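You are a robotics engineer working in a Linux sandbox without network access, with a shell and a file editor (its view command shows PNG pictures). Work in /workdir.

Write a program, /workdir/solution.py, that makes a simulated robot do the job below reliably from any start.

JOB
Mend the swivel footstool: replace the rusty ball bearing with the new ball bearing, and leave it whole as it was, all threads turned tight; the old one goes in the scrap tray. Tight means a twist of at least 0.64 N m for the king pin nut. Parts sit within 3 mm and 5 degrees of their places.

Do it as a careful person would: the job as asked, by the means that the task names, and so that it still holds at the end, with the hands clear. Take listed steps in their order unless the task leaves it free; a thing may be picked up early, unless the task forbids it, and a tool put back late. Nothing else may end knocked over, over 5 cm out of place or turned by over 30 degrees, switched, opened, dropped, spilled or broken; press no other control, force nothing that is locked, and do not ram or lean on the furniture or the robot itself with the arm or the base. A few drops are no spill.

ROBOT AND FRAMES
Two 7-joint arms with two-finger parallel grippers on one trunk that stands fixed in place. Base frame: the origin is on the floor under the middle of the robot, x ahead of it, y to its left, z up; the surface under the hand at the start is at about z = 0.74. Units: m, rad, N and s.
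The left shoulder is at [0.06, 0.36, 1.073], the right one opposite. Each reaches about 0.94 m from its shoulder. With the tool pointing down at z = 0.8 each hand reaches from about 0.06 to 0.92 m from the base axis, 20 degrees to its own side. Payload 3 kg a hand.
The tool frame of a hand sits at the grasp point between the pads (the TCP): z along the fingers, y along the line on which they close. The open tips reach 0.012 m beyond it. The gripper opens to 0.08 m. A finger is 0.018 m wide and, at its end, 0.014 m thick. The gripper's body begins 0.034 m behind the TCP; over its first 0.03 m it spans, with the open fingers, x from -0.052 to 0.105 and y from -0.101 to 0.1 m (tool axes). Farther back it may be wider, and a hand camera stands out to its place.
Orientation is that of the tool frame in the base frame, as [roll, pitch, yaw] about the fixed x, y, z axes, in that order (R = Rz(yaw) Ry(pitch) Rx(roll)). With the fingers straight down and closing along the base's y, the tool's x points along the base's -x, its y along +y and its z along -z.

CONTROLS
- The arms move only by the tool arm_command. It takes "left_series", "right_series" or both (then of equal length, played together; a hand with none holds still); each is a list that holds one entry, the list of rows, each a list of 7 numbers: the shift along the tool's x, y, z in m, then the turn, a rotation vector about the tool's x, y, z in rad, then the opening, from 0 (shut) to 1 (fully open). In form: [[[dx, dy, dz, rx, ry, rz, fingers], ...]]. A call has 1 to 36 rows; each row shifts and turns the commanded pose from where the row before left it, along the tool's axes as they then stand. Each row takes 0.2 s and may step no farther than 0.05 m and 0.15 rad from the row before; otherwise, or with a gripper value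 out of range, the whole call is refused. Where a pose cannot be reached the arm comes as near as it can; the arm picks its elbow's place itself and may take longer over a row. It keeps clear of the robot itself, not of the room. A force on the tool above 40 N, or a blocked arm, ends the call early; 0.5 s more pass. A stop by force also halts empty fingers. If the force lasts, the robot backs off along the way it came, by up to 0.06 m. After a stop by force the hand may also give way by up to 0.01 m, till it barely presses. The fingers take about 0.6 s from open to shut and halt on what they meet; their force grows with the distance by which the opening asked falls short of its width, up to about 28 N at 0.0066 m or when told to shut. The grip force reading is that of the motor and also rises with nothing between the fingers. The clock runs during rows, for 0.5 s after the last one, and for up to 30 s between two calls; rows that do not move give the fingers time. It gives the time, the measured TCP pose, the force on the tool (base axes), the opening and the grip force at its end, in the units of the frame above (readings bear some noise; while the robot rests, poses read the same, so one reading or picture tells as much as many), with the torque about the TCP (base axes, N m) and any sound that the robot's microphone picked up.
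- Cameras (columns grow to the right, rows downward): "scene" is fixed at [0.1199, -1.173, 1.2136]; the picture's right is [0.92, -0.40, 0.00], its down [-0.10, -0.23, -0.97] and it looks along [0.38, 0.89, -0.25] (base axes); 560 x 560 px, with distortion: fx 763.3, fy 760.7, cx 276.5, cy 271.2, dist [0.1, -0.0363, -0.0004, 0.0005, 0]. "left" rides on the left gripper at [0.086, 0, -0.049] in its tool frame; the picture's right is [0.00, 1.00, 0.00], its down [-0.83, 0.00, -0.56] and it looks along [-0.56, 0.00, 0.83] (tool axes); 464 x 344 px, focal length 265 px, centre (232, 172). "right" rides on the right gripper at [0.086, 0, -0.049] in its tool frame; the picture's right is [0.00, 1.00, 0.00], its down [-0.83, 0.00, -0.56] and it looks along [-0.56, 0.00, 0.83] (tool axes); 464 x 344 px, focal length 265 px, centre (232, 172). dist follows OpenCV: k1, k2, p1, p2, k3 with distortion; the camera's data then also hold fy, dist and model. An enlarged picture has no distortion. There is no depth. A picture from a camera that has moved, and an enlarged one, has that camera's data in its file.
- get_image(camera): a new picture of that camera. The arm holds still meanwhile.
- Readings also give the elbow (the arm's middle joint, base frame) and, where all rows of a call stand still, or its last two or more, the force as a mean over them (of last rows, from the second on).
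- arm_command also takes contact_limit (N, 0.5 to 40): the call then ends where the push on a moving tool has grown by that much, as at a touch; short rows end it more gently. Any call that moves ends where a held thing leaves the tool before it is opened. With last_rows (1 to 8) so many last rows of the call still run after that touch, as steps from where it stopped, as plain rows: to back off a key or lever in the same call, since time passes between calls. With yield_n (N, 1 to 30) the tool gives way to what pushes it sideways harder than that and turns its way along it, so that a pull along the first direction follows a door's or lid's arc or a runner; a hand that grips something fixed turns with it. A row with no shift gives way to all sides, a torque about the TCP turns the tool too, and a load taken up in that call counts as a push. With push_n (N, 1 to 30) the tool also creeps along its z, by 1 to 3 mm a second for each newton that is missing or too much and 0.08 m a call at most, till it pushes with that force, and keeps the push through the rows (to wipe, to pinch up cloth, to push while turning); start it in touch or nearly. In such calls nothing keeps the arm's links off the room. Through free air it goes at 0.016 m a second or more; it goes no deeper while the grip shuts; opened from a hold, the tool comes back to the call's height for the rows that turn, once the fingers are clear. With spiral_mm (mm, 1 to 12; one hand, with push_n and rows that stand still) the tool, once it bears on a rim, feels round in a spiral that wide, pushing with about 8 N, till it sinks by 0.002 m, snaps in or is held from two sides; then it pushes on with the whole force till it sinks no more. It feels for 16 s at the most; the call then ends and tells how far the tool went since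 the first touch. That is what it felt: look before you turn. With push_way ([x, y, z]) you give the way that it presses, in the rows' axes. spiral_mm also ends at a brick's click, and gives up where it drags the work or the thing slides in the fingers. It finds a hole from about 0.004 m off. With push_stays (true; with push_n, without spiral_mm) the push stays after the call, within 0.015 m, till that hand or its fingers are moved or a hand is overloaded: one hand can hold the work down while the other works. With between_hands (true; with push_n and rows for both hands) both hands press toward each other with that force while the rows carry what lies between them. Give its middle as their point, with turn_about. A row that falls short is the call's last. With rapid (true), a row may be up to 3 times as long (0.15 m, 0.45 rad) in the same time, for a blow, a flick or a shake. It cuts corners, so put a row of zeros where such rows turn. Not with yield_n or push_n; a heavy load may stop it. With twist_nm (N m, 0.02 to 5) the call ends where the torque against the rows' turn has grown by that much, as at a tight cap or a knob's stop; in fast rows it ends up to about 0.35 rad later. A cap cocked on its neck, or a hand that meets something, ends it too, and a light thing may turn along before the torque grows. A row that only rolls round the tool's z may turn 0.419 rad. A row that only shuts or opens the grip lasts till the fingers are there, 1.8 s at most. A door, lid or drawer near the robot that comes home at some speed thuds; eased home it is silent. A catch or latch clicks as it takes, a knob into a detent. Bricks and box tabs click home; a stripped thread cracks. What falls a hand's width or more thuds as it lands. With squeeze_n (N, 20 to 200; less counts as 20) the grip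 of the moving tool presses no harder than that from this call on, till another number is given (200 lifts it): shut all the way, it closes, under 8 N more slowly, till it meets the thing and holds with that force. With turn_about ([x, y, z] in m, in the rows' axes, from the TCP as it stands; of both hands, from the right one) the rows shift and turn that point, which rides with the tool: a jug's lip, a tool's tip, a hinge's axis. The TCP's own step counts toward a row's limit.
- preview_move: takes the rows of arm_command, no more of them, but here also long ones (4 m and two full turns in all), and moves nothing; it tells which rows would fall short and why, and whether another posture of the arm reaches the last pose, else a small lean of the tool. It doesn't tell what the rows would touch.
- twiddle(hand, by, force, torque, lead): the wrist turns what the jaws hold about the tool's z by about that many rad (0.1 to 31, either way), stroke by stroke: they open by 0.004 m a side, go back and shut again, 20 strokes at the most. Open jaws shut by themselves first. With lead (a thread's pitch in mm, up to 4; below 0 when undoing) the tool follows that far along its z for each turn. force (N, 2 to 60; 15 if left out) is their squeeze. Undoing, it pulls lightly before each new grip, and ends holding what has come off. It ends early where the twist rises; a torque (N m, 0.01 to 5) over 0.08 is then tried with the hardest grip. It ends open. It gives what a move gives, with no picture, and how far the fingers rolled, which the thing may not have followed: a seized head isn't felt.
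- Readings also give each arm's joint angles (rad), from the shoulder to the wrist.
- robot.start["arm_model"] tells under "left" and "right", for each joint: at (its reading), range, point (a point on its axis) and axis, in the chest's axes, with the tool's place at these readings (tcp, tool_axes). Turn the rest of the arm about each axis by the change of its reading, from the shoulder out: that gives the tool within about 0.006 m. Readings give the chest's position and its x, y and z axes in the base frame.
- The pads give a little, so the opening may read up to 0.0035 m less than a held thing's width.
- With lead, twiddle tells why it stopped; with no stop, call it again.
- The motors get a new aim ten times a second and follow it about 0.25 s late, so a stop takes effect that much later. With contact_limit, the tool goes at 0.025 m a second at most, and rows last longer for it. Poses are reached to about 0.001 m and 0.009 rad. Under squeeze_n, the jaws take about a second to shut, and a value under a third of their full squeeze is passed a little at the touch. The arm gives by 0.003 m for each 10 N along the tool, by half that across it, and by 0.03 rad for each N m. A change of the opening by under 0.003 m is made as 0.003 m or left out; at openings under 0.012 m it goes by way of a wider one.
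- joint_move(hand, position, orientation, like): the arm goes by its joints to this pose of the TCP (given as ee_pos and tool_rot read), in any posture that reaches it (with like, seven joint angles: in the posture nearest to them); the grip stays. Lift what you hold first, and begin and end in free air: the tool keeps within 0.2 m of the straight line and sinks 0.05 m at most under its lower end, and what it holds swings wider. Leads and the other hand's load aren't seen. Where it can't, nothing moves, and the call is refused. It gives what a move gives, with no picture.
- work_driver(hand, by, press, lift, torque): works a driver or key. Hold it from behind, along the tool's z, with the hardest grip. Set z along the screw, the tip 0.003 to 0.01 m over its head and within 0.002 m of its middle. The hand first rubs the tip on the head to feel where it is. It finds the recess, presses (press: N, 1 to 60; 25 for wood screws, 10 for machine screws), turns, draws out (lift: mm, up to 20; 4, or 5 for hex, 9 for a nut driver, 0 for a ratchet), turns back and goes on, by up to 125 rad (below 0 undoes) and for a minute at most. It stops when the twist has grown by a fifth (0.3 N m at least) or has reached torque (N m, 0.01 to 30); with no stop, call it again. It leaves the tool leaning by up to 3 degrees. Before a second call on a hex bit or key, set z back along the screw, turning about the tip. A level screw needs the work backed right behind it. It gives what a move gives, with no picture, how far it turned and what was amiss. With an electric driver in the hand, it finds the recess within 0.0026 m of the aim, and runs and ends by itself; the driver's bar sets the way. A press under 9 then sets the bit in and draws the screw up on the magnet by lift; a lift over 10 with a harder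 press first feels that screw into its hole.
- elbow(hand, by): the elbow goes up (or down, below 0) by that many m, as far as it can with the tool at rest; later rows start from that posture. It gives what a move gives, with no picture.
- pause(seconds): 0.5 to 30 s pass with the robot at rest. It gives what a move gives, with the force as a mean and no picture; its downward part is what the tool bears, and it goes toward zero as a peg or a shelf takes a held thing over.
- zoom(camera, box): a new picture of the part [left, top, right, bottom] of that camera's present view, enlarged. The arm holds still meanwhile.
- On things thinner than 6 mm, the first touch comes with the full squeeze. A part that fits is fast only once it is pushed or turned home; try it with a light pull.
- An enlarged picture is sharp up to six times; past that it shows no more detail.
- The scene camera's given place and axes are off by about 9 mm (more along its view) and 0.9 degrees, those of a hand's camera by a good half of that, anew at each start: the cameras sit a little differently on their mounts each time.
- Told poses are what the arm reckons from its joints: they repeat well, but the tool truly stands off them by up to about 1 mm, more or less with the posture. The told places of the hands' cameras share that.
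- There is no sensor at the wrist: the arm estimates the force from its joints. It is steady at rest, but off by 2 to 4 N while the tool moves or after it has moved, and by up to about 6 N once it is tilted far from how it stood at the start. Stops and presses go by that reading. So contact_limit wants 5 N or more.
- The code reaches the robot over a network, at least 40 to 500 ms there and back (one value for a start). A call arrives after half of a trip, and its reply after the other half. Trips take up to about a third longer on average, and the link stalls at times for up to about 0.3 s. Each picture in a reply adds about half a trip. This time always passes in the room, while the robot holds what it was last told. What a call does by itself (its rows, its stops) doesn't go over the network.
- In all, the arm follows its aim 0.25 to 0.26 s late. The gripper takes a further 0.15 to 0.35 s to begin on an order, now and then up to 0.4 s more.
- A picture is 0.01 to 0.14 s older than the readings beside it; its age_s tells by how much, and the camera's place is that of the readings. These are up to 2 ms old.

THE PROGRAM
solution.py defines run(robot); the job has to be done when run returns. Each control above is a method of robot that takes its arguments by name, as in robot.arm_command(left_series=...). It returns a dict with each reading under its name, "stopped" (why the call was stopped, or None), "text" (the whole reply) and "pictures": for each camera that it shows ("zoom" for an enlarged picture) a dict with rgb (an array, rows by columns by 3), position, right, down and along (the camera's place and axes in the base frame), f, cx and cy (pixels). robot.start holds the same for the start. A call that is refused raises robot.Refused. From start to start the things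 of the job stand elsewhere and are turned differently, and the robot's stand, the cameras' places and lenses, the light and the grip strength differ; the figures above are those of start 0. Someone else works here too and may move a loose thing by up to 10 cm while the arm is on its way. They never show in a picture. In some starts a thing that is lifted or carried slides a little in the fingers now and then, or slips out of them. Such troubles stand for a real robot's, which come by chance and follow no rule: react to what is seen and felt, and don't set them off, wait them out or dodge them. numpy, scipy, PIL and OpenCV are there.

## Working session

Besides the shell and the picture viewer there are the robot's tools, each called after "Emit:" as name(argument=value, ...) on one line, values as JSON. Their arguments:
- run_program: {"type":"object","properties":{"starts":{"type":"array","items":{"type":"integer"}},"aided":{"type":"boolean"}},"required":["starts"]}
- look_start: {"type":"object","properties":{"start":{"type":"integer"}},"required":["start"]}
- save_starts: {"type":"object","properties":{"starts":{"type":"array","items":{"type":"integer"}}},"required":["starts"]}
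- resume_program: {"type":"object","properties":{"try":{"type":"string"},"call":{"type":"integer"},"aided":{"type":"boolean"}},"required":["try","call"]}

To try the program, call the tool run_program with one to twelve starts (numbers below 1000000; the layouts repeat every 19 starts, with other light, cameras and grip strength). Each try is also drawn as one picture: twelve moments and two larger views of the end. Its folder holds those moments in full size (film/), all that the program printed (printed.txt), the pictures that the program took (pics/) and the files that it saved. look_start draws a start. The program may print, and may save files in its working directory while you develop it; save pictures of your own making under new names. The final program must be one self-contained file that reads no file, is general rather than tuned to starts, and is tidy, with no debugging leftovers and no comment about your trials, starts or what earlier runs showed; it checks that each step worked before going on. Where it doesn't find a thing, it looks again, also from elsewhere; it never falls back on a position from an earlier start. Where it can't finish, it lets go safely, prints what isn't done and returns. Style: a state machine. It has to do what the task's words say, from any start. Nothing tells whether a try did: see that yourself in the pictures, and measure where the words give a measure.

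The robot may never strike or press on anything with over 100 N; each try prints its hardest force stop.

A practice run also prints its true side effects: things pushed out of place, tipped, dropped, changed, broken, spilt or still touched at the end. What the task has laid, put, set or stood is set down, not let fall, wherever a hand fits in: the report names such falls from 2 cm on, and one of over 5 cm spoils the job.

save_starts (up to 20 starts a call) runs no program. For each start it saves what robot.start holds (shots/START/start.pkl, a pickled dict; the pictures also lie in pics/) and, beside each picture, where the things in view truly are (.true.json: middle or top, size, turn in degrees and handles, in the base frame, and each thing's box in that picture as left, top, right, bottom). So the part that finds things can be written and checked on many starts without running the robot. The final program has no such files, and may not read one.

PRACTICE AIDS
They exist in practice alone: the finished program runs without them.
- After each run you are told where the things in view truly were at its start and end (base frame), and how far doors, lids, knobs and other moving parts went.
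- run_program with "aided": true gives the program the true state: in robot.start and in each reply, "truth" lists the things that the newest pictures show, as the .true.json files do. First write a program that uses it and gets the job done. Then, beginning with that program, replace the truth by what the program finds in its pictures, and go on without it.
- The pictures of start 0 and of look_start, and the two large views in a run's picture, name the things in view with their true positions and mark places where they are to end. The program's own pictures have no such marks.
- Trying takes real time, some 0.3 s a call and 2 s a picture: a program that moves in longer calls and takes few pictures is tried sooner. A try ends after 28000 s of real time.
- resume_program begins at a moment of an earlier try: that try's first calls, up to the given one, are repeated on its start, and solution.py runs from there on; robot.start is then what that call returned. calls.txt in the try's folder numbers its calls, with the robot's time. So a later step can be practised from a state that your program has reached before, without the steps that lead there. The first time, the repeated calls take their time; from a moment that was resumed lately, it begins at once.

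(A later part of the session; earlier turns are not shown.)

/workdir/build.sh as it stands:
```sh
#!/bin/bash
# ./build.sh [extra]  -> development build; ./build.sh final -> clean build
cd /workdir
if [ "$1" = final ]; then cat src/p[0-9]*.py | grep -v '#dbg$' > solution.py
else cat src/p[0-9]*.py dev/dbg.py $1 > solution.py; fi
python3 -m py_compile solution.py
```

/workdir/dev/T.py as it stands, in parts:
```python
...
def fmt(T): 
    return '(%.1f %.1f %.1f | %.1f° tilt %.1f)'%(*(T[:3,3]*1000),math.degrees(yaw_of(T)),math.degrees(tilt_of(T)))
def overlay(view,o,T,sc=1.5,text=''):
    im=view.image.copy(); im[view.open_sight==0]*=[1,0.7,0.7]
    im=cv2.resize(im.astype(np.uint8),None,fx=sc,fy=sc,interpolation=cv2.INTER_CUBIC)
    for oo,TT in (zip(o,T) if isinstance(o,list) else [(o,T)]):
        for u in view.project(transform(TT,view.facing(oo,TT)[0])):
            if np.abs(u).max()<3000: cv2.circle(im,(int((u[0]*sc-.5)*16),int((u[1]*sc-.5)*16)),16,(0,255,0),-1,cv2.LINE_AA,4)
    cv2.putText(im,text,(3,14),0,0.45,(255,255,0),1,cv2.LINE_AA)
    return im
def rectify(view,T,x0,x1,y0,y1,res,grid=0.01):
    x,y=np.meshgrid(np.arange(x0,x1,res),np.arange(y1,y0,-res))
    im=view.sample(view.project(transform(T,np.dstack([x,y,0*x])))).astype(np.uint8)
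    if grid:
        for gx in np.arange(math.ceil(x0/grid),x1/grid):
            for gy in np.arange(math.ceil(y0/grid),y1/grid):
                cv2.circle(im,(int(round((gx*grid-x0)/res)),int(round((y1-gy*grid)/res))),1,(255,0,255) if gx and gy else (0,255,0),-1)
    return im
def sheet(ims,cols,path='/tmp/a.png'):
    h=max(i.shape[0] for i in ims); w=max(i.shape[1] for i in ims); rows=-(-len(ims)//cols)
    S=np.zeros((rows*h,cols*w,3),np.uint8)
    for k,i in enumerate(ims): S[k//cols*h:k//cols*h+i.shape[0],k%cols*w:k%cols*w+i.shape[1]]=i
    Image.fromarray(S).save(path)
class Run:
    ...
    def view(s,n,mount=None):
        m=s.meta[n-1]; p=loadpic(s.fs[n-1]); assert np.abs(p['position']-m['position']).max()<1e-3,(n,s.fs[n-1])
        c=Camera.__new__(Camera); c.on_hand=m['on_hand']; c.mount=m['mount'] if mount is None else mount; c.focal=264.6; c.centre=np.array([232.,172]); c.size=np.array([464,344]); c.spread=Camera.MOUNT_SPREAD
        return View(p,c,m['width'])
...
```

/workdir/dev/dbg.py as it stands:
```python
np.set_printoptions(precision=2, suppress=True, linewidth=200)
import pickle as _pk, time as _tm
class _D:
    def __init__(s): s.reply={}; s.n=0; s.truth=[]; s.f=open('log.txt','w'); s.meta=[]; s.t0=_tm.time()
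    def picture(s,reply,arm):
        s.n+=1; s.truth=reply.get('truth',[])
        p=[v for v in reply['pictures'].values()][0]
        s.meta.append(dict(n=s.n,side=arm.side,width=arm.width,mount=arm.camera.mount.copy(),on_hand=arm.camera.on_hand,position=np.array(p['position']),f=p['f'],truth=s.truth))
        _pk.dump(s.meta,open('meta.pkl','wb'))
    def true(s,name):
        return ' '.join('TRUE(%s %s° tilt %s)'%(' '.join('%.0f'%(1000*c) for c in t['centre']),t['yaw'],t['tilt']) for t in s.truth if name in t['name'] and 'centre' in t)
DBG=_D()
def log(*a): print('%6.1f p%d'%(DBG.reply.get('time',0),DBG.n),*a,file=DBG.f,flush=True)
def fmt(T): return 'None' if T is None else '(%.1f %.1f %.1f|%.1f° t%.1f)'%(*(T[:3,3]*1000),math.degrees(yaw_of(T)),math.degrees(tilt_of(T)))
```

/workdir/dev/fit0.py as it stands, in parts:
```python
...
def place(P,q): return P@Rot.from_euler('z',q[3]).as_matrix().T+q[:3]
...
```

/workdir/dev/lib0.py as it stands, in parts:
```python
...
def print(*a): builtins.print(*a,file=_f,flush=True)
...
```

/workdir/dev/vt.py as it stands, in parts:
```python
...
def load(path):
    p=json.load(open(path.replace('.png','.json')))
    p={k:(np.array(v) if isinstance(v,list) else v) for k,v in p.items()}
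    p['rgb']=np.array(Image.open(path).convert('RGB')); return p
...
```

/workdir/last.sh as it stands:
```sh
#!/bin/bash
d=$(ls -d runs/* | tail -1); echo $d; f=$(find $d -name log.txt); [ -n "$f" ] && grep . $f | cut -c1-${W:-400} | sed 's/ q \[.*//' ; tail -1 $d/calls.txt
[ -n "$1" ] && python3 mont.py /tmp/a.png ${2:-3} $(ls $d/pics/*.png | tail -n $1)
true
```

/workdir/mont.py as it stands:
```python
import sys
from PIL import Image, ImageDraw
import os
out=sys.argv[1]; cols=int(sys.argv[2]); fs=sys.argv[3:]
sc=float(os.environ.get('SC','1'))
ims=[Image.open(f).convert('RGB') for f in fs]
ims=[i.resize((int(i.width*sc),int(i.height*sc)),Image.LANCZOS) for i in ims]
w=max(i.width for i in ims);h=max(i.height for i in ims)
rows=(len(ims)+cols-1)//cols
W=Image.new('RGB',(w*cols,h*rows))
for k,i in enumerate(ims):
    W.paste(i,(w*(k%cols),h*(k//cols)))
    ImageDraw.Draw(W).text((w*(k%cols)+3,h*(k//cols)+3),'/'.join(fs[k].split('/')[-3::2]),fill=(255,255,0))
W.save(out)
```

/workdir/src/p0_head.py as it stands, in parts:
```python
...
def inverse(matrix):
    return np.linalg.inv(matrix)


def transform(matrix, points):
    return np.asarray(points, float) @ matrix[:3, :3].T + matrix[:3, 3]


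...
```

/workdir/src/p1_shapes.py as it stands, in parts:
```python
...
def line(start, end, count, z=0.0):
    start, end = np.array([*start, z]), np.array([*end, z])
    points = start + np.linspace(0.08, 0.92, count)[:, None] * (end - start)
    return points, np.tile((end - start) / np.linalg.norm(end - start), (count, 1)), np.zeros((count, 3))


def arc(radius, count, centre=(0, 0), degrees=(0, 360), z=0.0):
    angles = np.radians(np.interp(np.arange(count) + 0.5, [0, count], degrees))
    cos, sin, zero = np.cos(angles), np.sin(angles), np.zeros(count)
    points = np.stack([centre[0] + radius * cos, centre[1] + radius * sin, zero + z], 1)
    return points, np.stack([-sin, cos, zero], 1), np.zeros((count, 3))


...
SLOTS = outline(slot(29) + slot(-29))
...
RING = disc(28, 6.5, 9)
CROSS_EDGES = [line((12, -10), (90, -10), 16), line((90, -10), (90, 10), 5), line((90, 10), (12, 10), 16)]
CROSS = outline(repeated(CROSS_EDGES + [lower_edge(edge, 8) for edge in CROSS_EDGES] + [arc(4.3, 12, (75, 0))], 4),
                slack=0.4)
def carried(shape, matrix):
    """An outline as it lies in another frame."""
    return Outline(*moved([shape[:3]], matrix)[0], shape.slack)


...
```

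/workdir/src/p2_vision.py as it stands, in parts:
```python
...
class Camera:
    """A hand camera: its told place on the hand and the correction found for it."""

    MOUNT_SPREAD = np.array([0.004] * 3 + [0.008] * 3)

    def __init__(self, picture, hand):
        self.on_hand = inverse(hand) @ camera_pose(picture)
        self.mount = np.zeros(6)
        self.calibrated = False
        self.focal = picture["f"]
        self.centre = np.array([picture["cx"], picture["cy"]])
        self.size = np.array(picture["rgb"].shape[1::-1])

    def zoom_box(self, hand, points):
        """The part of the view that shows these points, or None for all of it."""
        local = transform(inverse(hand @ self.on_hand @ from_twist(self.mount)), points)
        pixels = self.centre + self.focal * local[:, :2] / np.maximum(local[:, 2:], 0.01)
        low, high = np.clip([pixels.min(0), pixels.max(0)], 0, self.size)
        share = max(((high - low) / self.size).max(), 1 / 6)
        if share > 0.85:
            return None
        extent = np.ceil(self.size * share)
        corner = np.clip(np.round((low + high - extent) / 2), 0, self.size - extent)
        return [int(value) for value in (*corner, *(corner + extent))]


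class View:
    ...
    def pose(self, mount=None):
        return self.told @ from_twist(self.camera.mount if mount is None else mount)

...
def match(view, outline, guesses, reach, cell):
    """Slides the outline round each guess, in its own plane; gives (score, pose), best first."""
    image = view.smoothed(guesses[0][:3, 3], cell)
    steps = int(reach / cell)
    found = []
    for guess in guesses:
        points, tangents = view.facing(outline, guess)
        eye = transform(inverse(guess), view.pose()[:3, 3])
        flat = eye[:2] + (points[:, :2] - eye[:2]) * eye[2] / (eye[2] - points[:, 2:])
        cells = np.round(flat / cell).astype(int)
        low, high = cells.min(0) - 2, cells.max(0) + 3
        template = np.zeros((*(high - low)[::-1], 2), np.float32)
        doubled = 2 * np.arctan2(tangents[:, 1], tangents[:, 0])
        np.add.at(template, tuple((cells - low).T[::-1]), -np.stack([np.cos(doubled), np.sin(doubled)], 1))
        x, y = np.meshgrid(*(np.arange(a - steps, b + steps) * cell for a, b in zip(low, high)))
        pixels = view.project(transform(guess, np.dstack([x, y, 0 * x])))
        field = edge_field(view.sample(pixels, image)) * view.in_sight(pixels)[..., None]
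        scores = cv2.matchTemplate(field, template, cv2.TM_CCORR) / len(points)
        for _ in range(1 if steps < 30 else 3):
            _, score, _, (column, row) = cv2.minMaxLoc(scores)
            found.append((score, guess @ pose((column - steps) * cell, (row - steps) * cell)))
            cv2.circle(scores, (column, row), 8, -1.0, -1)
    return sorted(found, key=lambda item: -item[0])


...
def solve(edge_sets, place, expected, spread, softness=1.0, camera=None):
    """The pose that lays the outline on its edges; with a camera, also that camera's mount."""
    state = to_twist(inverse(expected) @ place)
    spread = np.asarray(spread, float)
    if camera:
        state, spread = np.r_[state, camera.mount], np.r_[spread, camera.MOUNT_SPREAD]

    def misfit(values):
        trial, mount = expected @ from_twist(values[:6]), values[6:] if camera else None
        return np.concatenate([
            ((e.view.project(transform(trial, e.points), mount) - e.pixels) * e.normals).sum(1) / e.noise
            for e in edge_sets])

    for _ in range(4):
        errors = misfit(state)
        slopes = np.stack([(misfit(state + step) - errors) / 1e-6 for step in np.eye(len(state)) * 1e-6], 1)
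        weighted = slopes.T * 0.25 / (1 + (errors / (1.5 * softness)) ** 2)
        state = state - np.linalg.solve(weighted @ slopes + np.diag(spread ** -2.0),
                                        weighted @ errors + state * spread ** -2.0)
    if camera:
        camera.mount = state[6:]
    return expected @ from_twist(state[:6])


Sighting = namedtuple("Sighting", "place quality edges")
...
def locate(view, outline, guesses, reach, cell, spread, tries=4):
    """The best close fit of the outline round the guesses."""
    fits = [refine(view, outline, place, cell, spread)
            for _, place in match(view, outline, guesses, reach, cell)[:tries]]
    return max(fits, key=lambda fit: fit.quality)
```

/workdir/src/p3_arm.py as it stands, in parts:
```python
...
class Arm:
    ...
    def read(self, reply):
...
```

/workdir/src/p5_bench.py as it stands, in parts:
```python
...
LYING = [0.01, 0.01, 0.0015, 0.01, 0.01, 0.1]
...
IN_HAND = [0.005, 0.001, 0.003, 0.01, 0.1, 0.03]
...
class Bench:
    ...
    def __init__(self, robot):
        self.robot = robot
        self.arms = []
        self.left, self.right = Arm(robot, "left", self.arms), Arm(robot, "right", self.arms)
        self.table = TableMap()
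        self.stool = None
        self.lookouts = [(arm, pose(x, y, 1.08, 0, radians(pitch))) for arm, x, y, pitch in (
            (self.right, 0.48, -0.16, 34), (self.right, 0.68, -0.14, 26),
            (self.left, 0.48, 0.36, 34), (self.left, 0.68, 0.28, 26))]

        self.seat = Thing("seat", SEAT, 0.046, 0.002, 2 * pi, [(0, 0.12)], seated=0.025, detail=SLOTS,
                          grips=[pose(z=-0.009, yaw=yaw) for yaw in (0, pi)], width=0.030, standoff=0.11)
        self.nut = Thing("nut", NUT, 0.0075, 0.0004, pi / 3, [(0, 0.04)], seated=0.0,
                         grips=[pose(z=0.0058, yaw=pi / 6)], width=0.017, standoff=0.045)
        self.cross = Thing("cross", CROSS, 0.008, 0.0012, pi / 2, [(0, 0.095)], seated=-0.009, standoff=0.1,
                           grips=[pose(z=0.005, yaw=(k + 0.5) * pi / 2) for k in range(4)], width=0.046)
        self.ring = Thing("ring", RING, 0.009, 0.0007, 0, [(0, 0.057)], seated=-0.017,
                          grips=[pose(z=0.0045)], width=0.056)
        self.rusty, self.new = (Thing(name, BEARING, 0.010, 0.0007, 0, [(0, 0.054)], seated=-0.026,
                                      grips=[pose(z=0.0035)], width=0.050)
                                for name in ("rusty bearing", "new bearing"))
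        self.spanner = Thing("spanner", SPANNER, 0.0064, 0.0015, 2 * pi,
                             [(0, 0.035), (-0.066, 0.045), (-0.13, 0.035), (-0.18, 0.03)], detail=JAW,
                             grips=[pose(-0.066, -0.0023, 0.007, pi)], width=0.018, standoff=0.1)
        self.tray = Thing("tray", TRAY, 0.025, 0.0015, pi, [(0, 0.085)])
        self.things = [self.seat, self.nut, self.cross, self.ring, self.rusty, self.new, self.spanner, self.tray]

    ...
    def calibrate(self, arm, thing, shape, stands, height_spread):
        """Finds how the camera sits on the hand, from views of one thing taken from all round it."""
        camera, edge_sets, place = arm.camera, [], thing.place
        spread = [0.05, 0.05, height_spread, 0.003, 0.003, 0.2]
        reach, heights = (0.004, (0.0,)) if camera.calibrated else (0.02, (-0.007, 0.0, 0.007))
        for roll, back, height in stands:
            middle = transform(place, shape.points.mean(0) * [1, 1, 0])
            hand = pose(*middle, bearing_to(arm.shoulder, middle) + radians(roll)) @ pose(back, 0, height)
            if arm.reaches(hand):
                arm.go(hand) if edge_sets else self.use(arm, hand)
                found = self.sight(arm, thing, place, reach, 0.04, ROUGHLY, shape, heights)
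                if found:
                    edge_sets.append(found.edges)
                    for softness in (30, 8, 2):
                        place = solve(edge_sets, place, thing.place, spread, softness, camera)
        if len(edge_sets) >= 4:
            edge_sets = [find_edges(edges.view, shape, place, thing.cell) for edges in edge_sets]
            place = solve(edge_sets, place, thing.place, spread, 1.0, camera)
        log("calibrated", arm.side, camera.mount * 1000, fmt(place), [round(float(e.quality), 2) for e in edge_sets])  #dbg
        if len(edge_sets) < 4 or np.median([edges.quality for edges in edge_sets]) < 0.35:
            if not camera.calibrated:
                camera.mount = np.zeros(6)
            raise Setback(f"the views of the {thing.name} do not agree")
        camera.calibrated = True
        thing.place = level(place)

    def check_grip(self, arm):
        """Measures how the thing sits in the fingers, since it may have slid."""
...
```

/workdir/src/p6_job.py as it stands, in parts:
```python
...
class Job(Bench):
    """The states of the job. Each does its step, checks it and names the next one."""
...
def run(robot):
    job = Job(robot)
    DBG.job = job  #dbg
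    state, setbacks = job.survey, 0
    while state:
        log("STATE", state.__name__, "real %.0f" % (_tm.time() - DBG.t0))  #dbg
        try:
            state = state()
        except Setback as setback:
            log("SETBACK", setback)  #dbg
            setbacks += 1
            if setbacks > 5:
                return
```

```bash
cd /workdir; cat runs/021_start3/printed.txt; cat > /tmp/t.py <<'E'
exec(open('/workdir/dev/T.py').read())
r=Run('021_start3'); v=r.view(25)
held=pose(-0.0007,0.0004,0.0086)
shape=carried(SLOTS,held)
cell=0.0007
t=time.time()
for drops, pitches in (((0.0,), (0,)), ((0.002, 0.0, -0.002, -0.004, -0.006), range(-24, 25, 4))):
    guesses = [v.hand @ pose(z=drop, pitch=radians(pitch)) for drop in drops for pitch in pitches]
    found = locate(v, shape, guesses, 0.007, cell, IN_HAND, 1 if len(guesses) == 1 else 8)
    print(found.quality,fmt(inverse(v.hand)@found.place@held),time.time()-t)
sheet([overlay(v,shape,v.hand)],1)
E
python3 /tmp/t.py
```

```text
0.41788492 (-3.9 5.0 8.8 | -0.7° tilt 1.4) 0.03058624267578125
0.7346939 (-0.3 1.3 6.4 | 0.0° tilt 0.2) 3.2510361671447754
```

View /tmp/a.png

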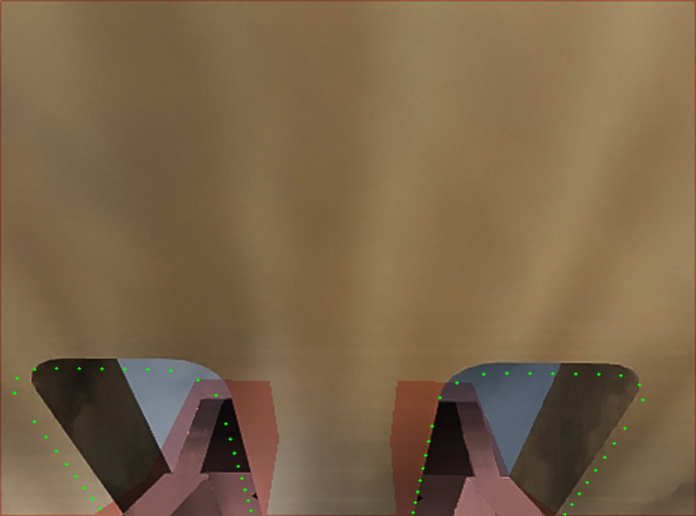

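```bash
cd /workdir; ls -la runs/021_start3; diff runs/021_start3/solution.py solution.py | head; grep -l Traceback runs/*/printed.txt; cat > /tmp/t.py <<'E'
exec(open('/workdir/dev/T.py').read())
r=Run('021_start3'); print(len(r.meta), [ (t['name'], t.keys()) for t in r.meta[-1]['truth']])
E
python3 /tmp/t.py
```

```text
total 1236
drwxr-xr-x  4 agent agent    4096 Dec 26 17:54 .
drwxr-xr-x 33 agent agent    4096 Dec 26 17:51 ..
-rw-r--r--  1 agent agent    1156 Jan  1  1970 calls.txt
drwxr-xr-x  2 agent agent    4096 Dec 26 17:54 film
-rw-r--r--  1 agent agent 1139933 Jan  1  1970 film.png
-rw-r--r--  1 agent agent    2119 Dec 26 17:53 log.txt
-rw-r--r--  1 agent agent   30164 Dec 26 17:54 meta.pkl
drwxr-xr-x  2 agent agent    4096 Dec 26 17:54 pics
-rw-r--r--  1 agent agent       0 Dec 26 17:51 printed.txt
-rw-r--r--  1 agent agent   62777 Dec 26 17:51 solution.py
25 [('footstool base', dict_keys(['name', 'centre', 'size', 'yaw', 'tilt', 'foot_top_z'])), ('new ball bearing', dict_keys(['name', 'centre', 'size', 'yaw', 'tilt', 'foot_top_z'])), ('bearing ring', dict_keys(['name', 'centre', 'size', 'yaw', 'tilt', 'foot_top_z'])), ('seat cross', dict_keys(['name', 'centre', 'size', 'yaw', 'tilt', 'foot_top_z'])), ('round wooden seat', dict_keys(['name', 'centre', 'size', 'yaw', 'tilt', 'foot_top_z'])), ('king pin nut', dict_keys(['name', 'centre', 'size', 'yaw', 'tilt', 'foot_top_z'])), ('swivel scrap', dict_keys(['name', 'top', 'size', 'yaw']))]
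```

```bash
cd /workdir; cat >> dev/dbg.py <<'E'
import faulthandler as _fh, traceback as _tb
_fh.enable(DBG.f)
_run=run
def run(robot):
    try: _run(robot)
    except BaseException:
        log(_tb.format_exc()); raise
E
cat > dev/x_grip.py <<'E'
def _run(robot):
    job=Job(robot); a=job.left
    a.camera.mount=np.array([1.8,0.34,8.34,-6.92,-4.68,-9.62])/1000; a.camera.calibrated=True
    a.load=job.seat; a.held=pose(-0.0007,0.0004,0.0086); a.opening=0
    log('cv2',cv2.__version__,np.__version__,cv2.getNumThreads())
    import resource,os
    log([ (k,resource.getrlimit(getattr(resource,k))) for k in dir(resource) if k.startswith('RLIMIT_')])
    job.check_grip(a)
    log('done')
E
./build.sh dev/x_grip.py
```

```text
(no output)
```

Emit:
resume_program(try="021_start3", call=57, aided=true)

```text
start 3: the program crashed; ended at 97 s after 0 calls; force stops 0; side effects: swivel seat is still touched; picture: runs/022_start3/film.png
truly, at the start (base frame, m): footstool base middle [0.606, 0.281, 0.812], turned -8.0 degrees; new ball bearing middle [0.717, 0.013, 0.745], turned -103.0 degrees; seat cross middle [0.606, 0.281, 0.871], turned -8.0 degrees; round wooden seat middle [0.606, 0.281, 0.886], turned -8.0 degrees; swivel scrap top [0.711, -0.14, 0.744], turned -92.0 degrees; spanner middle [0.587, -0.025, 0.745], turned -109.0 degrees; scrap tray middle [0.711, -0.14, 0.752], turned -92.0 degrees
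truly, at the end (base frame, m): footstool base middle [0.606, 0.281, 0.812], turned -8.0 degrees; new ball bearing middle [0.717, 0.013, 0.745], turned -103.0 degrees; seat cross middle [0.606, 0.282, 0.871], turned -40.0 degrees; round wooden seat middle [0.55, 0.591, 0.801], turned 25.0 degrees; swivel scrap top [0.711, -0.14, 0.744], turned -92.0 degrees
Traceback (most recent call last):
  File "solution.py", line 1305, in run
    try: _run(robot)
         ~~~~^^^^^^^
  File "solution.py", line 1309, in _run
    job=Job(robot); a=job.left
  File "solution.py", line 615, in __init__
    self.left, self.right = Arm(robot, "left", self.arms), Arm(robot, "right", self.arms)
                            ~~~^^^^^^^^^^^^^^^^^^^^^^^^^^
  File "solution.py", line 430, in __init__
    self.camera = Camera(start["pictures"][side], self.pose)
                         ~~~~~~~~~~~~~~~~~^^^^^^
KeyError: 'left'
```

```bash
cd /workdir; W=900 ./last.sh; cat $(ls -d runs/* | tail -1)/printed.txt
```

```text
runs/022_start3
   0.0 p0 Traceback (most recent call last):
  File "solution.py", line 1305, in run
    try: _run(robot)
         ~~~~^^^^^^^
  File "solution.py", line 1309, in _run
    job=Job(robot); a=job.left
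  File "solution.py", line 615, in __init__
    self.left, self.right = Arm(robot, "left", self.arms), Arm(robot, "right", self.arms)
                            ~~~^^^^^^^^^^^^^^^^^^^^^^^^^^
  File "solution.py", line 430, in __init__
    self.camera = Camera(start["pictures"][side], self.pose)
                         ~~~~~~~~~~~~~~~~~^^^^^^
KeyError: 'left'
57 96.8 s arm_command
Traceback (most recent call last):
  File "solution.py", line 1305, in run
    try: _run(robot)
         ~~~~^^^^^^^
  File "solution.py", line 1309, in _run
    job=Job(robot); a=job.left
  File "solution.py", line 615, in __init__
    self.left, self.right = Arm(robot, "left", self.arms), Arm(robot, "right", self.arms)
                            ~~~^^^^^^^^^^^^^^^^^^^^^^^^^^
  File "solution.py", line 430, in __init__
    self.camera = Camera(start["pictures"][side], self.pose)
                         ~~~~~~~~~~~~~~~~~^^^^^^
KeyError: 'left'
```

Emit:
resume_program(try="021_start3", call=57, aided=true)

```text
start 3: the program ran to its end; ended at 98 s after 1 calls; force stops 0; side effects: swivel seat is still touched; picture: runs/023_start3/film.png
truly, at the start (base frame, m): footstool base middle [0.606, 0.281, 0.812], turned -8.0 degrees; new ball bearing middle [0.717, 0.013, 0.745], turned -103.0 degrees; seat cross middle [0.606, 0.281, 0.871], turned -8.0 degrees; round wooden seat middle [0.606, 0.281, 0.886], turned -8.0 degrees; swivel scrap top [0.711, -0.14, 0.744], turned -92.0 degrees; spanner middle [0.587, -0.025, 0.745], turned -109.0 degrees; scrap tray middle [0.711, -0.14, 0.752], turned -92.0 degrees
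truly, at the end (base frame, m): footstool base middle [0.606, 0.281, 0.812], turned -8.0 degrees; new ball bearing middle [0.717, 0.013, 0.745], turned -103.0 degrees; seat cross middle [0.606, 0.282, 0.871], turned -40.0 degrees; round wooden seat middle [0.55, 0.591, 0.801], turned 25.0 degrees; swivel scrap top [0.711, -0.14, 0.744], turned -92.0 degrees
```

```bash
cd /workdir; W=900 ./last.sh
```

```text
runs/023_start3
   0.0 p0 cv2 4.12.0 2.3.5 2
   0.0 p0 [('RLIMIT_AS', (-1, -1)), ('RLIMIT_CORE', (0, -1)), ('RLIMIT_CPU', (-1, -1)), ('RLIMIT_DATA', (-1, -1)), ('RLIMIT_FSIZE', (-1, -1)), ('RLIMIT_MEMLOCK', (8388608, 8388608)), ('RLIMIT_MSGQUEUE', (819200, 819200)), ('RLIMIT_NICE', (0, 0)), ('RLIMIT_NOFILE', (20000, 20000)), ('RLIMIT_NPROC', (15885, 15885)), ('RLIMIT_OFILE', (20000, 20000)), ('RLIMIT_RSS', (-1, -1)), ('RLIMIT_RTPRIO', (0, 0)), ('RLIMIT_RTTIME', (-1, -1)), ('RLIMIT_SIGPENDING', (15885, 15885)), ('RLIMIT_STACK', (8388608, -1))]
   0.0 p1 grip seat (-0.3 1.3 6.4|0.0° t0.2) q0.73 slide [ 0.4  0.9 -2.2] 0.2° w 0.0299 TRUE(606 282 871 -40.0° tilt 0) TRUE(549 591 801 25.0° tilt 1)
   0.0 p1 done
58 97.2 s get_image
```

```bash
free -m; cat /sys/fs/cgroup/memory.max /sys/fs/cgroup/memory.events /sys/fs/cgroup/memory.peak 2>/dev/null; nproc; df -h /workdir | tail -1; du -sh /workdir/runs; cd /workdir; /usr/bin/time -v python3 /dev/stdin <<'E' 2>&1 | egrep "Maximum res|^0\.|Elapsed"
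exec(open('/workdir/dev/T.py').read())
r=Run('021_start3'); v=r.view(25)
held=pose(-0.0007,0.0004,0.0086)
shape=carried(SLOTS,held)
cell=0.0007
for drops, pitches in (((0.0,), (0,)), ((0.002, 0.0, -0.002, -0.004, -0.006), range(-24, 25, 4))):
    guesses = [v.hand @ pose(z=drop, pitch=radians(pitch)) for drop in drops for pitch in pitches]
    found = locate(v, shape, guesses, 0.007, cell, IN_HAND, 1 if len(guesses) == 1 else 8)
    print(found.quality)
E
```

```text
               total        used        free      shared  buff/cache   available
Mem:            3987         349        3583          13         272        3637
Swap:              0           0           0
2
/dev/vda        252G  1.6G   80G   2% /
171M	/workdir/runs
```

```bash
cd /workdir; python3 - <<'E'
s=open('dev/dbg.py').read()
s=s[:s.index('import faulthandler')]
s+='''import faulthandler as _fh, traceback as _tb, resource as _rs
_fh.enable(DBG.f)
RESUME=None; STOP_AT=None; CALL0=0
_STATIC={'name','shape','height','cell','period','footprint','grips','width','standoff','seated','detail','robot','team','lookouts','things','arms','sweep'}
class _Proxy:
    def __init__(s,r): s._r=r; s.n=CALL0; s.start=r.start; s.Refused=r.Refused
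    def __getattr__(s,k):
        f=getattr(s._r,k)
        def g(**kw):
            s.n+=1
            return f(**kw)
        return g
def _objs(job): return {**{'T'+t.name:t for t in job.things},**{'A'+a.side:a for a in job.arms},**{'C'+a.side:a.camera for a in job.arms},'table':job.table,'job':job}
def _state(job,state):
    log('STATE',state.__name__,'call',job.robot.n,'real %.0f'%(_tm.time()-DBG.t0),'rss %d'%(_rs.getrusage(0).ru_maxrss/1000))
    objs=_objs(job); ids={id(o):k for k,o in objs.items()}
    class P(_pk.Pickler):
        def persistent_id(s,o): return ids.get(id(o))
    data={k:{a:v for a,v in o.__dict__.items() if (a not in _STATIC or (a=='width' and k[0]=='A')) and not (k=='table' and a=='points')} for k,o in objs.items()}
    with open('state_%d.pkl'%job.robot.n,'wb') as f: P(f).dump((state.__name__,data))
    if state.__name__==STOP_AT: raise _Done()
class _Done(Exception): pass
def _resume(job,state):
    if not RESUME: return state
    objs=_objs(job)
    class U(_pk.Unpickler):
        def persistent_load(s,k): return objs[k]
    name,data=U(open(RESUME,'rb')).load()
    for k,d in data.items(): objs[k].__dict__.update(d)
    for a in job.arms: a.read(DBG.now)
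    return getattr(job,name)
_run=run
def run(robot):
    robot=_Proxy(robot); DBG.now=robot.start
    if RESUME: robot.start=_pk.load(open(RESUME.rsplit('/',1)[0]+'/start.pkl','rb'))
    _pk.dump({k:v for k,v in robot.start.items()},open('start.pkl','wb'))
    try: _run(robot)
    except _Done: pass
    except BaseException:
        log(_tb.format_exc()); raise
    log('END real %.0f'%(_tm.time()-DBG.t0))
'''
open('dev/dbg.py','w').write(s)
s=open('src/p6_job.py').read()
s=s.replace('''    while state:
        log("STATE", state.__name__, "real %.0f" % (_tm.time() - DBG.t0))  #dbg
''','''    state = _resume(job, state)  #dbg
    while state:
        _state(job, state)  #dbg
''')
open('src/p6_job.py','w').write(s)
E
cat > resume.sh <<'E'
#!/bin/bash
# ./resume.sh run call [stop_state] [extra]
cd /workdir
d=$(ls -d /workdir/runs/$1*); echo "RESUME='$d/state_$2.pkl'; CALL0=$2; STOP_AT='$3'" > /tmp/res.py
[ -n "$4" ] && cat $4 >> /tmp/res.py
./build.sh /tmp/res.py
E
chmod +x resume.sh; ./build.sh
```

```text
(no output)
```

Emit:
run_program(starts=[3], aided=true)

```text
start 3: the program did not end by itself; ended at 95 s after 57 calls; force stops 0; side effects: swivel seat is still touched; picture: runs/024_start3/film.png
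truly, at the start (base frame, m): footstool base middle [0.606, 0.281, 0.812], turned -8.0 degrees; new ball bearing middle [0.717, 0.013, 0.745], turned -103.0 degrees; seat cross middle [0.606, 0.281, 0.871], turned -8.0 degrees; round wooden seat middle [0.606, 0.281, 0.886], turned -8.0 degrees; swivel scrap top [0.711, -0.14, 0.744], turned -92.0 degrees; spanner middle [0.587, -0.025, 0.745], turned -109.0 degrees; scrap tray middle [0.711, -0.14, 0.752], turned -92.0 degrees
truly, at the end (base frame, m): footstool base middle [0.606, 0.281, 0.812], turned -8.0 degrees; new ball bearing middle [0.717, 0.013, 0.745], turned -103.0 degrees; bearing ring middle [0.606, 0.281, 0.862], turned -16.0 degrees; seat cross middle [0.606, 0.282, 0.871], turned -40.0 degrees; round wooden seat middle [0.552, 0.591, 0.801], turned 25.0 degrees; king pin nut middle [0.606, 0.281, 0.88], turned -8.0 degrees; swivel scrap top [0.711, -0.14, 0.744], turned -92.0 degrees
```

```bash
cd /workdir; W=260 ./last.sh | tail -n +17
```

```text
  69.1 p23 STATE lift_seat call 45 real 73 rss 128
  74.7 p24 sight left seat (605.3 282.7 911.0|-7.6° t0.6) q0.99 off [-0.5  0.1  1.8] TRUE(606 281 871 -8.0° tilt 0) TRUE(606 281 886 -8.0° tilt 0)
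  80.7 p24 lowered False -0.1
  82.8 p24 closed on seat 0.0299 29.2 (0.7 0.0 9.1|-0.1° t0.1) [-1.3 -1.7  0.9]
57 94.7 s get_image
```

```bash
cd /workdir; cat > /tmp/t.py <<'E'
exec(open('/workdir/dev/T.py').read())
import faulthandler,resource; faulthandler.enable()
r=Run('024_start3'); v=r.view(25)
held=pose(0.0007,0.0,0.0091,-0.002,0.002)
shape=carried(SLOTS,held)
cell=0.0007
t=time.time()
for drops, pitches in (((0.0,), (0,)), ((0.002, 0.0, -0.002, -0.004, -0.006), range(-24, 25, 4))):
    guesses = [v.hand @ pose(z=drop, pitch=radians(pitch)) for drop in drops for pitch in pitches]
    found = locate(v, shape, guesses, 0.007, cell, IN_HAND, 1 if len(guesses) == 1 else 8)
    print(found.quality,fmt(inverse(v.hand)@found.place@held),time.time()-t,resource.getrusage(0).ru_maxrss/1000)
E
python3 /tmp/t.py; dmesg 2>/dev/null | tail -5
```

```text
bash:  3393 Killed                     python3 /tmp/t.py
```

```bash
cd /workdir; python3 - <<'E'
s=open('src/p2_vision.py').read()
s=s.replace('''        eye = transform(inverse(guess), view.pose()[:3, 3])
        flat =''','''        eye = transform(inverse(guess), view.pose()[:3, 3])
        if eye[2] - max(0.0, points[:, 2].max()) < 0.012:
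            continue
        flat =''')
s=s.replace('''    return max(fits, key=lambda fit: fit.quality)
''','''    return max(fits, key=lambda fit: fit.quality, default=Sighting(guesses[0], 0.0, None))
''')
open('src/p2_vision.py','w').write(s)
E
python3 /tmp/t.py; ./resume.sh 024 45
```

```text
0.41652077 (-2.1 4.7 9.6 | -0.0° tilt 0.2) 0.05326437950134277 99.596
0.6530612 (1.2 1.4 7.1 | 0.0° tilt 0.1) 0.7741954326629639 106.004
```

Emit:
resume_program(try="024_start3", call=45, aided=true)

```text
start 3: the program ran to its end; ended at 264 s after 110 calls; force stops 0; side effects: none; picture: runs/025_start3/film.png
truly, at the start (base frame, m): footstool base middle [0.606, 0.281, 0.812], turned -8.0 degrees; new ball bearing middle [0.717, 0.013, 0.745], turned -103.0 degrees; seat cross middle [0.606, 0.281, 0.871], turned -8.0 degrees; round wooden seat middle [0.606, 0.281, 0.886], turned -8.0 degrees; swivel scrap top [0.711, -0.14, 0.744], turned -92.0 degrees; spanner middle [0.587, -0.025, 0.745], turned -109.0 degrees; scrap tray middle [0.711, -0.14, 0.752], turned -92.0 degrees
truly, at the end (base frame, m): footstool base middle [0.606, 0.281, 0.812], turned -8.0 degrees; new ball bearing middle [0.717, 0.013, 0.745], turned -103.0 degrees; bearing ring middle [0.607, 0.281, 0.862], turned -16.0 degrees; seat cross middle [0.606, 0.282, 0.871], turned -40.0 degrees; round wooden seat middle [0.552, 0.59, 0.763], turned 25.0 degrees; king pin nut middle [0.606, 0.281, 0.88], turned -8.0 degrees; swivel scrap top [0.711, -0.14, 0.744], turned -92.0 degrees; spanner middle [0.587, -0.025, 0.745], turned -109.0 degrees
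```

```bash
cd /workdir; W=260 ./last.sh
```

```text
runs/025_start3
   0.0 p0 STATE lift_seat call 45 real 57 rss 91
  74.5 p1 sight left seat (605.2 282.8 910.8|-7.6° t0.6) q0.99 off [-0.6  0.1  1.6] TRUE(606 281 871 -8.0° tilt 0) TRUE(606 281 886 -8.0° tilt 0)
  80.5 p1 lowered False 0.2
  82.6 p1 closed on seat 0.0299 28.8 (0.9 -0.1 8.8|-0.0° t0.1) [-0.6 -1.5  0.9]
  94.4 p2 grip seat (1.2 1.4 6.9|0.1° t0.1) q0.69 slide [ 0.3  1.5 -1.8] -0.1° w 0.0299 TRUE(606 282 871 -40.0° tilt 0) TRUE(552 591 801 25.0° tilt 0)
  99.6 p2 set down seat True 0.3 (550.9 590.3 786.0|25.1° t0.0)
 104.4 p3 sight left seat (551.0 590.9 788.2|25.2° t0.6) q1.00 off [0.2 0.5 2.2] TRUE(606 282 871 -40.0° tilt 0) TRUE(552 590 763 25.0° tilt 0)
 104.4 p3 STATE study_nut call 63 real 118 rss 107
 110.6 p4 sight left nut (604.7 282.9 885.3|-7.5° t0.3) q0.88 off [-1.1  0.3  1.2] TRUE(606 281 880 -8.0° tilt 0)
 115.1 p4 nut felt at 0.8845999999999999 seen at 0.8853259579786797
 118.2 p5 sight left nut (604.4 282.8 885.1|-7.7° t0.5) q0.84 off [-0.3 -0.1  0.5] TRUE(606 281 880 -8.0° tilt 0)
 122.4 p6 sight left nut (603.9 284.4 884.0|-8.0° t0.2) q0.23 off [ 4.4  2.9 -0.6] TRUE(606 281 880 -8.0° tilt 0)
 126.6 p7 sight left nut (599.9 285.8 886.0|-11.3° t0.2) q0.09 off [0.3 4.3 1.4] TRUE(606 281 880 -8.0° tilt 0)
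 129.1 p8 sight left nut (604.8 284.0 884.0|-7.9° t0.4) q0.16 off [ 5.2  2.5 -0.6] TRUE(606 281 880 -8.0° tilt 0)
 133.3 p9 sight left nut (602.5 285.5 883.7|-8.9° t1.2) q0.35 off [ 2.9  4.  -0.9] TRUE(606 281 880 -8.0° tilt 0)
 137.4 p10 sight left nut (601.2 279.1 884.2|-8.0° t0.7) q0.98 off [ 1.6 -2.5 -0.4] TRUE(606 281 880 -8.0° tilt 0)
 140.8 p11 sight left nut (605.6 281.9 884.3|-8.0° t0.3) q0.82 off [ 0.7 -0.9 -0.3] TRUE(606 281 880 -8.0° tilt 0)
 140.8 p11 calibrated left [  1.28   0.71   8.87 -10.38  -0.7  -11.18] (605.9 282.5 884.6|-7.6° t0.1) [0.84, 0.98, 0.82]
 140.8 p11 SETBACK the views of the nut do not agree
 140.8 p11 STATE study_nut call 84 real 160 rss 107
 148.2 p12 sight left nut (605.3 282.6 885.0|-7.4° t0.2) q0.91 off [ 0.6 -0.3  0.4] TRUE(606 281 880 -8.0° tilt 0)
 152.9 p12 nut felt at 0.8845999999999999 seen at 0.884998896360474
 155.5 p13 sight left nut (605.5 282.3 884.9|-7.4° t0.3) q0.84 off [ 0.1 -0.2  0.3] TRUE(606 281 880 -8.0° tilt 0)
 159.7 p14 sight left nut (604.2 284.4 884.5|-8.1° t0.2) q0.23 off [ 4.3  3.1 -0.1] TRUE(606 281 880 -8.0° tilt 0)
 163.9 p15 sight left nut (605.3 284.7 884.2|-7.8° t0.7) q0.21 off [ 5.4  3.4 -0.4] TRUE(606 281 880 -8.0° tilt 0)
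 166.5 p16 sight left nut (604.9 283.8 884.0|-8.3° t1.1) q0.18 off [ 5.   2.5 -0.6] TRUE(606 281 880 -8.0° tilt 0)
 170.6 p17 sight left nut (602.6 285.5 884.3|-9.0° t1.5) q0.39 off [ 2.7  4.2 -0.3] TRUE(606 281 880 -8.0° tilt 0)
 174.7 p18 sight left nut (601.5 279.0 884.5|-8.0° t0.7) q1.00 off [ 1.6 -2.3 -0.1] TRUE(606 281 880 -8.0° tilt 0)
 178.0 p19 sight left nut (605.2 281.7 884.5|-8.0° t0.2) q0.82 off [ 0.3 -1.1 -0.1] TRUE(606 281 880 -8.0° tilt 0)
 178.0 p19 calibrated left [  1.49   0.32   8.41 -11.65  -1.08  -7.85] (605.6 282.4 884.6|-7.7° t0.1) [0.84, 1.0, 0.82]
 178.0 p19 SETBACK the views of the nut do not agree
 178.0 p19 STATE study_nut call 105 real 203 rss 107
 185.3 p20 sight left nut (605.1 282.7 885.6|-7.5° t0.2) q0.90 off [-0.2  0.1  1. ] TRUE(606 281 880 -8.0° tilt 0)
 190.1 p20 nut felt at 0.8845 seen at 0.885594859275387
 193.1 p21 sight left nut (604.8 282.8 885.5|-7.7° t0.3) q0.86 off [-0.3  0.1  1. ] TRUE(606 281 880 -8.0° tilt 0)
 197.4 p22 sight left nut (604.1 284.3 884.0|-8.1° t0.1) q0.23 off [ 4.5  2.8 -0.5] TRUE(606 281 880 -8.0° tilt 0)
 201.5 p23 sight left nut (603.9 284.7 889.2|-4.0° t0.2) q0.09 off [4.3 3.1 4.7] TRUE(606 281 880 -8.0° tilt 0)
 204.0 p24 sight left nut (604.7 283.8 883.7|-7.8° t0.3) q0.15 off [ 5.1  2.3 -0.8] TRUE(606 281 880 -8.0° tilt 0)
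 208.2 p25 sight left nut (606.0 278.8 869.9|-7.6° t1.8) q0.42 off [  6.4  -2.7 -14.6] TRUE(606 281 880 -8.0° tilt 0)
 212.3 p26 sight left nut (601.6 279.2 883.6|-8.0° t0.7) q0.99 off [ 2.  -2.3 -0.9] TRUE(606 281 880 -8.0° tilt 0)
 215.6 p27 sight left nut (605.1 281.9 884.4|-8.0° t0.3) q0.82 off [ 0.2 -1.3 -0.1] TRUE(606 281 880 -8.0° tilt 0)
 215.6 p27 calibrated left [ 1.48  0.64  8.5  -7.84 -0.77 -8.66] (605.7 282.6 884.5|-7.6° t0.1) [0.86, 0.99, 0.82]
 215.6 p27 SETBACK the views of the nut do not agree
 215.6 p27 STATE study_nut call 126 real 248 rss 107
 222.9 p28 sight left nut (605.0 282.8 885.1|-7.5° t0.3) q0.89 off [-0.1  0.1  0.6] TRUE(606 281 880 -8.0° tilt 0)
 227.5 p28 nut felt at 0.8845 seen at 0.8850848520474531
 230.1 p29 sight left nut (605.0 282.8 884.9|-7.6° t0.4) q0.84 off [ 0.1 -0.1  0.4] TRUE(606 281 880 -8.0° tilt 0)
 234.3 p30 sight left nut (604.1 284.5 884.1|-7.7° t0.1) q0.23 off [ 4.4  2.9 -0.4] TRUE(606 281 880 -8.0° tilt 0)
 238.4 p31 sight left nut (600.2 285.4 885.7|-6.5° t0.1) q0.10 off [0.5 3.8 1.2] TRUE(606 281 880 -8.0° tilt 0)
 241.1 p32 sight left nut (604.6 283.7 884.2|-8.0° t0.5) q0.18 off [ 4.9  2.2 -0.3] TRUE(606 281 880 -8.0° tilt 0)
 245.2 p33 sight left nut (602.4 287.2 885.4|-8.0° t0.8) q0.93 off [2.7 5.6 0.9] TRUE(606 281 880 -8.0° tilt 0)
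 249.4 p34 sight left nut (606.5 281.5 883.7|-7.9° t0.3) q0.99 off [ 1.4  0.2 -0.8] TRUE(606 281 880 -8.0° tilt 0)
 252.8 p35 sight left nut (605.4 281.6 884.6|-8.3° t0.5) q0.81 off [ 0.6 -1.2  0.1] TRUE(606 281 880 -8.0° tilt 0)
 252.8 p35 calibrated left [ 2.19  0.97  8.33 -5.84 -7.55 -7.64] (605.7 282.6 884.5|-7.8° t0.0) [0.81, 0.88, 0.99, 0.81]
 252.8 p35 STATE loosen_nut call 147 real 295 rss 109
 258.5 p36 sight left cross (606.2 282.4 876.2|-40.0° t0.7) q0.33 off [ 0.5 -0.2  0.7] TRUE(606 282 871 -40.0° tilt 0)
 258.5 p37 sight left cross (604.3 284.4 875.7|-40.1° t1.0) q0.47 off [-1.5  1.8  0.2] TRUE(606 282 871 -40.0° tilt 0)
 258.5 p37 SETBACK the cross is not to be seen on the stool
 258.5 p37 STATE loosen_nut call 151 real 304 rss 109
 258.5 p38 sight left cross (606.1 282.5 876.5|-40.0° t0.8) q0.32 off [ 0.4 -0.1  1. ] TRUE(606 282 871 -40.0° tilt 0)
 258.5 p39 sight left cross (604.3 284.4 875.7|-40.1° t1.0) q0.47 off [-1.5  1.8  0.2] TRUE(606 282 871 -40.0° tilt 0)
 258.5 p39 SETBACK the cross is not to be seen on the stool
 258.5 p39 STATE loosen_nut call 153 real 309 rss 109
 258.5 p40 sight left cross (606.2 282.4 876.3|-40.0° t0.8) q0.32 off [ 0.5 -0.2  0.8] TRUE(606 282 871 -40.0° tilt 0)
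 258.5 p41 sight left cross (604.3 284.4 875.7|-40.1° t1.0) q0.47 off [-1.5  1.8  0.2] TRUE(606 282 871 -40.0° tilt 0)
 258.5 p41 SETBACK the cross is not to be seen on the stool
 258.5 p41 END real 314
155 263.8 s get_image
```

```bash
cd /workdir; cat > /tmp/t.py <<'E'
exec(open('/workdir/dev/T.py').read())
r=Run('025_start3')
ims=[]
for n in (36,37):
    v=r.view(n); T=pose(0.6057,0.2826,0.8755,radians(-40))
    ims.append(overlay(v,CROSS,T,1.6))
v=r.view(37); ims.append(rectify(v,T,-0.1,0.1,-0.1,0.1,0.0003))
sheet(ims,3)
E
python3 /tmp/t.py
```

```text
(no output)
```

View /tmp/a.png

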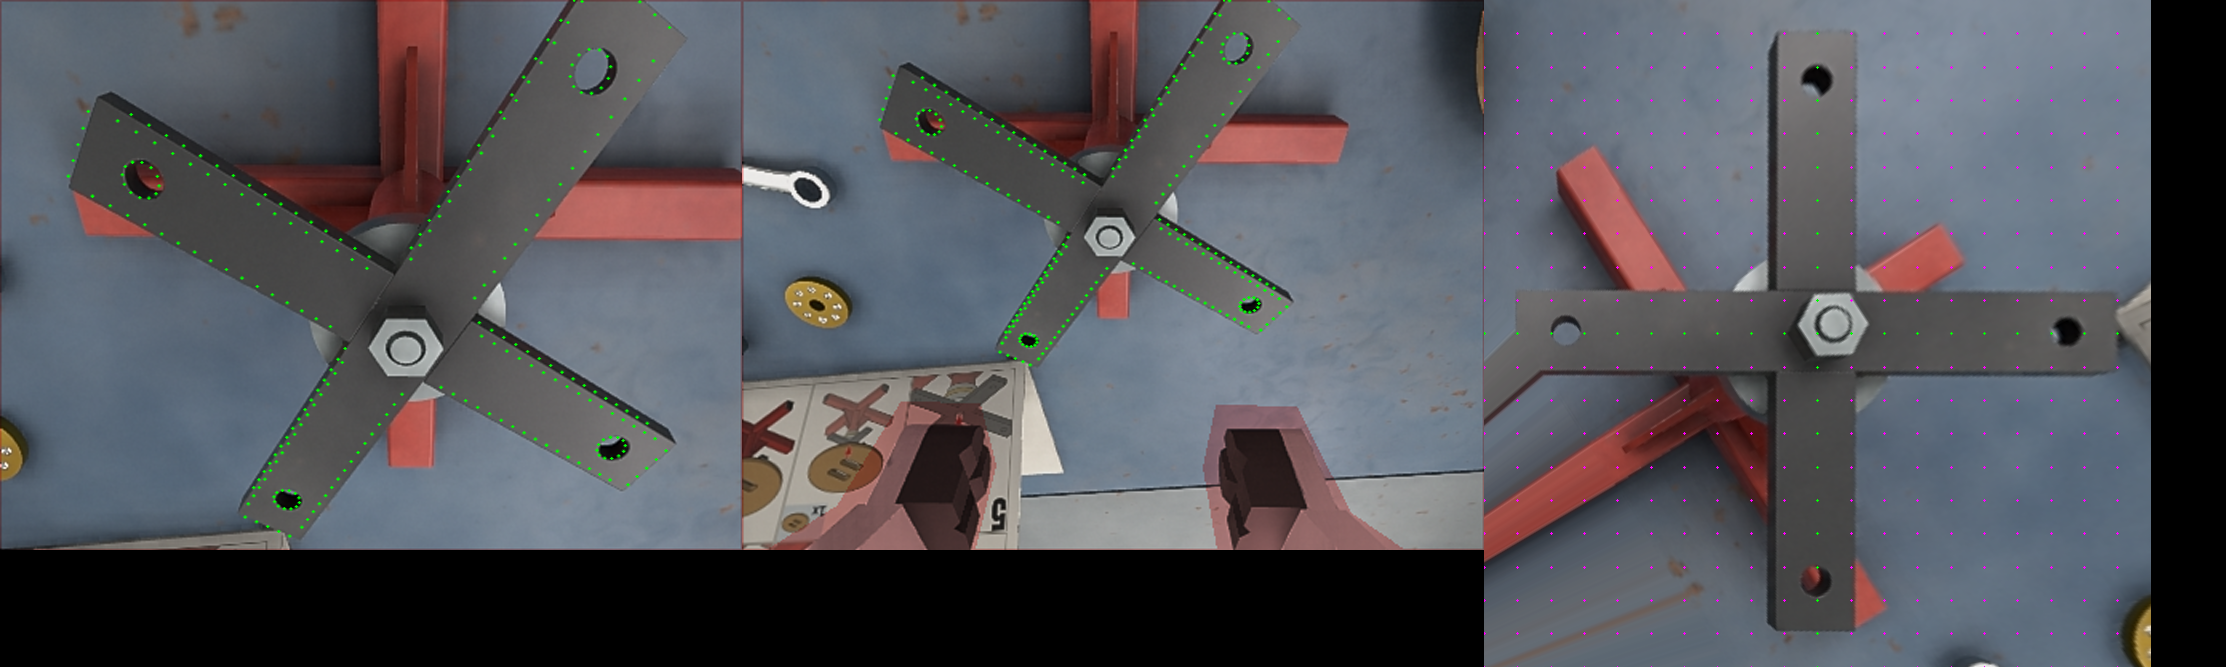

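```bash
cd /workdir; python3 - <<'E'
import re
def sub(f,a,b):
    s=open(f).read(); assert a in s,(f,a); open(f,'w').write(s.replace(a,b))
sub('src/p1_shapes.py','CROSS_EDGES = [line((12, -10), (90, -10), 16), line((90, -10), (90, 10), 5), line((90, 10), (12, 10), 16)]','CROSS_EDGES = [line((12, -12), (90, -12), 16), line((90, -12), (90, 12), 5), line((90, 12), (12, 12), 16)]')
sub('src/p1_shapes.py','arc(4.3, 12, (75, 0))','arc(4.5, 12, (75, 0))')
sub('src/p5_bench.py','width=0.046','width=0.052')
sub('src/p2_vision.py','''    MOUNT_SPREAD = np.array([0.004] * 3 + [0.008] * 3)

''','')
sub('src/p2_vision.py','''        self.mount = np.zeros(6)
''','''        self.mount = self.expected_mount = np.zeros(6)
        self.mount_spread = np.array([0.004] * 3 + [0.008] * 3)
''')
sub('src/p2_vision.py','''    spread = np.asarray(spread, float)
    if camera:
        state, spread = np.r_[state, camera.mount], np.r_[spread, camera.MOUNT_SPREAD]
''','''    prior, spread = np.zeros(6), np.asarray(spread, float)
    if camera:
        state, prior = np.r_[state, camera.mount], np.r_[prior, camera.expected_mount]
        spread = np.r_[spread, camera.mount_spread]
''')
sub('src/p2_vision.py','weighted @ errors + state * spread ** -2.0','weighted @ errors + (state - prior) * spread ** -2.0')
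sub('src/p5_bench.py','''            if not camera.calibrated:
                camera.mount = np.zeros(6)
''','''            camera.mount = camera.expected_mount
''')
sub('src/p5_bench.py','''        camera.calibrated = True
''','''        camera.calibrated, camera.expected_mount = True, camera.mount
        camera.mount_spread = np.array([0.001] * 3 + [0.004] * 3)
''')
sub('dev/T.py','; c.spread=Camera.MOUNT_SPREAD','; c.expected_mount=c.mount; c.mount_spread=np.array([0.001]*3+[0.004]*3)')
E
cat > /tmp/t.py <<'E'
exec(open('/workdir/dev/T.py').read())
r=Run('025_start3')
for n in (36,37):
    v=r.view(n); T=pose(0.6057,0.2826,0.8755,radians(-40))
    f=locate(v,CROSS,[T],0.006,0.0012,LYING); print(fmt(f.place),f.quality)
E
python3 /tmp/t.py
cat > /tmp/x.py <<'E'
_r0=_resume
def _resume(job,state):
    s=_r0(job,state); c=job.left.camera; c.expected_mount=c.mount; c.mount_spread=np.array([0.001]*3+[0.004]*3); return s
E
./resume.sh 025 63 "" /tmp/x.py
```

```text
(605.9 283.5 875.7 | -40.1° tilt 0.1) 0.95099354
(605.9 283.5 875.6 | -40.1° tilt 0.1) 0.9370341
```

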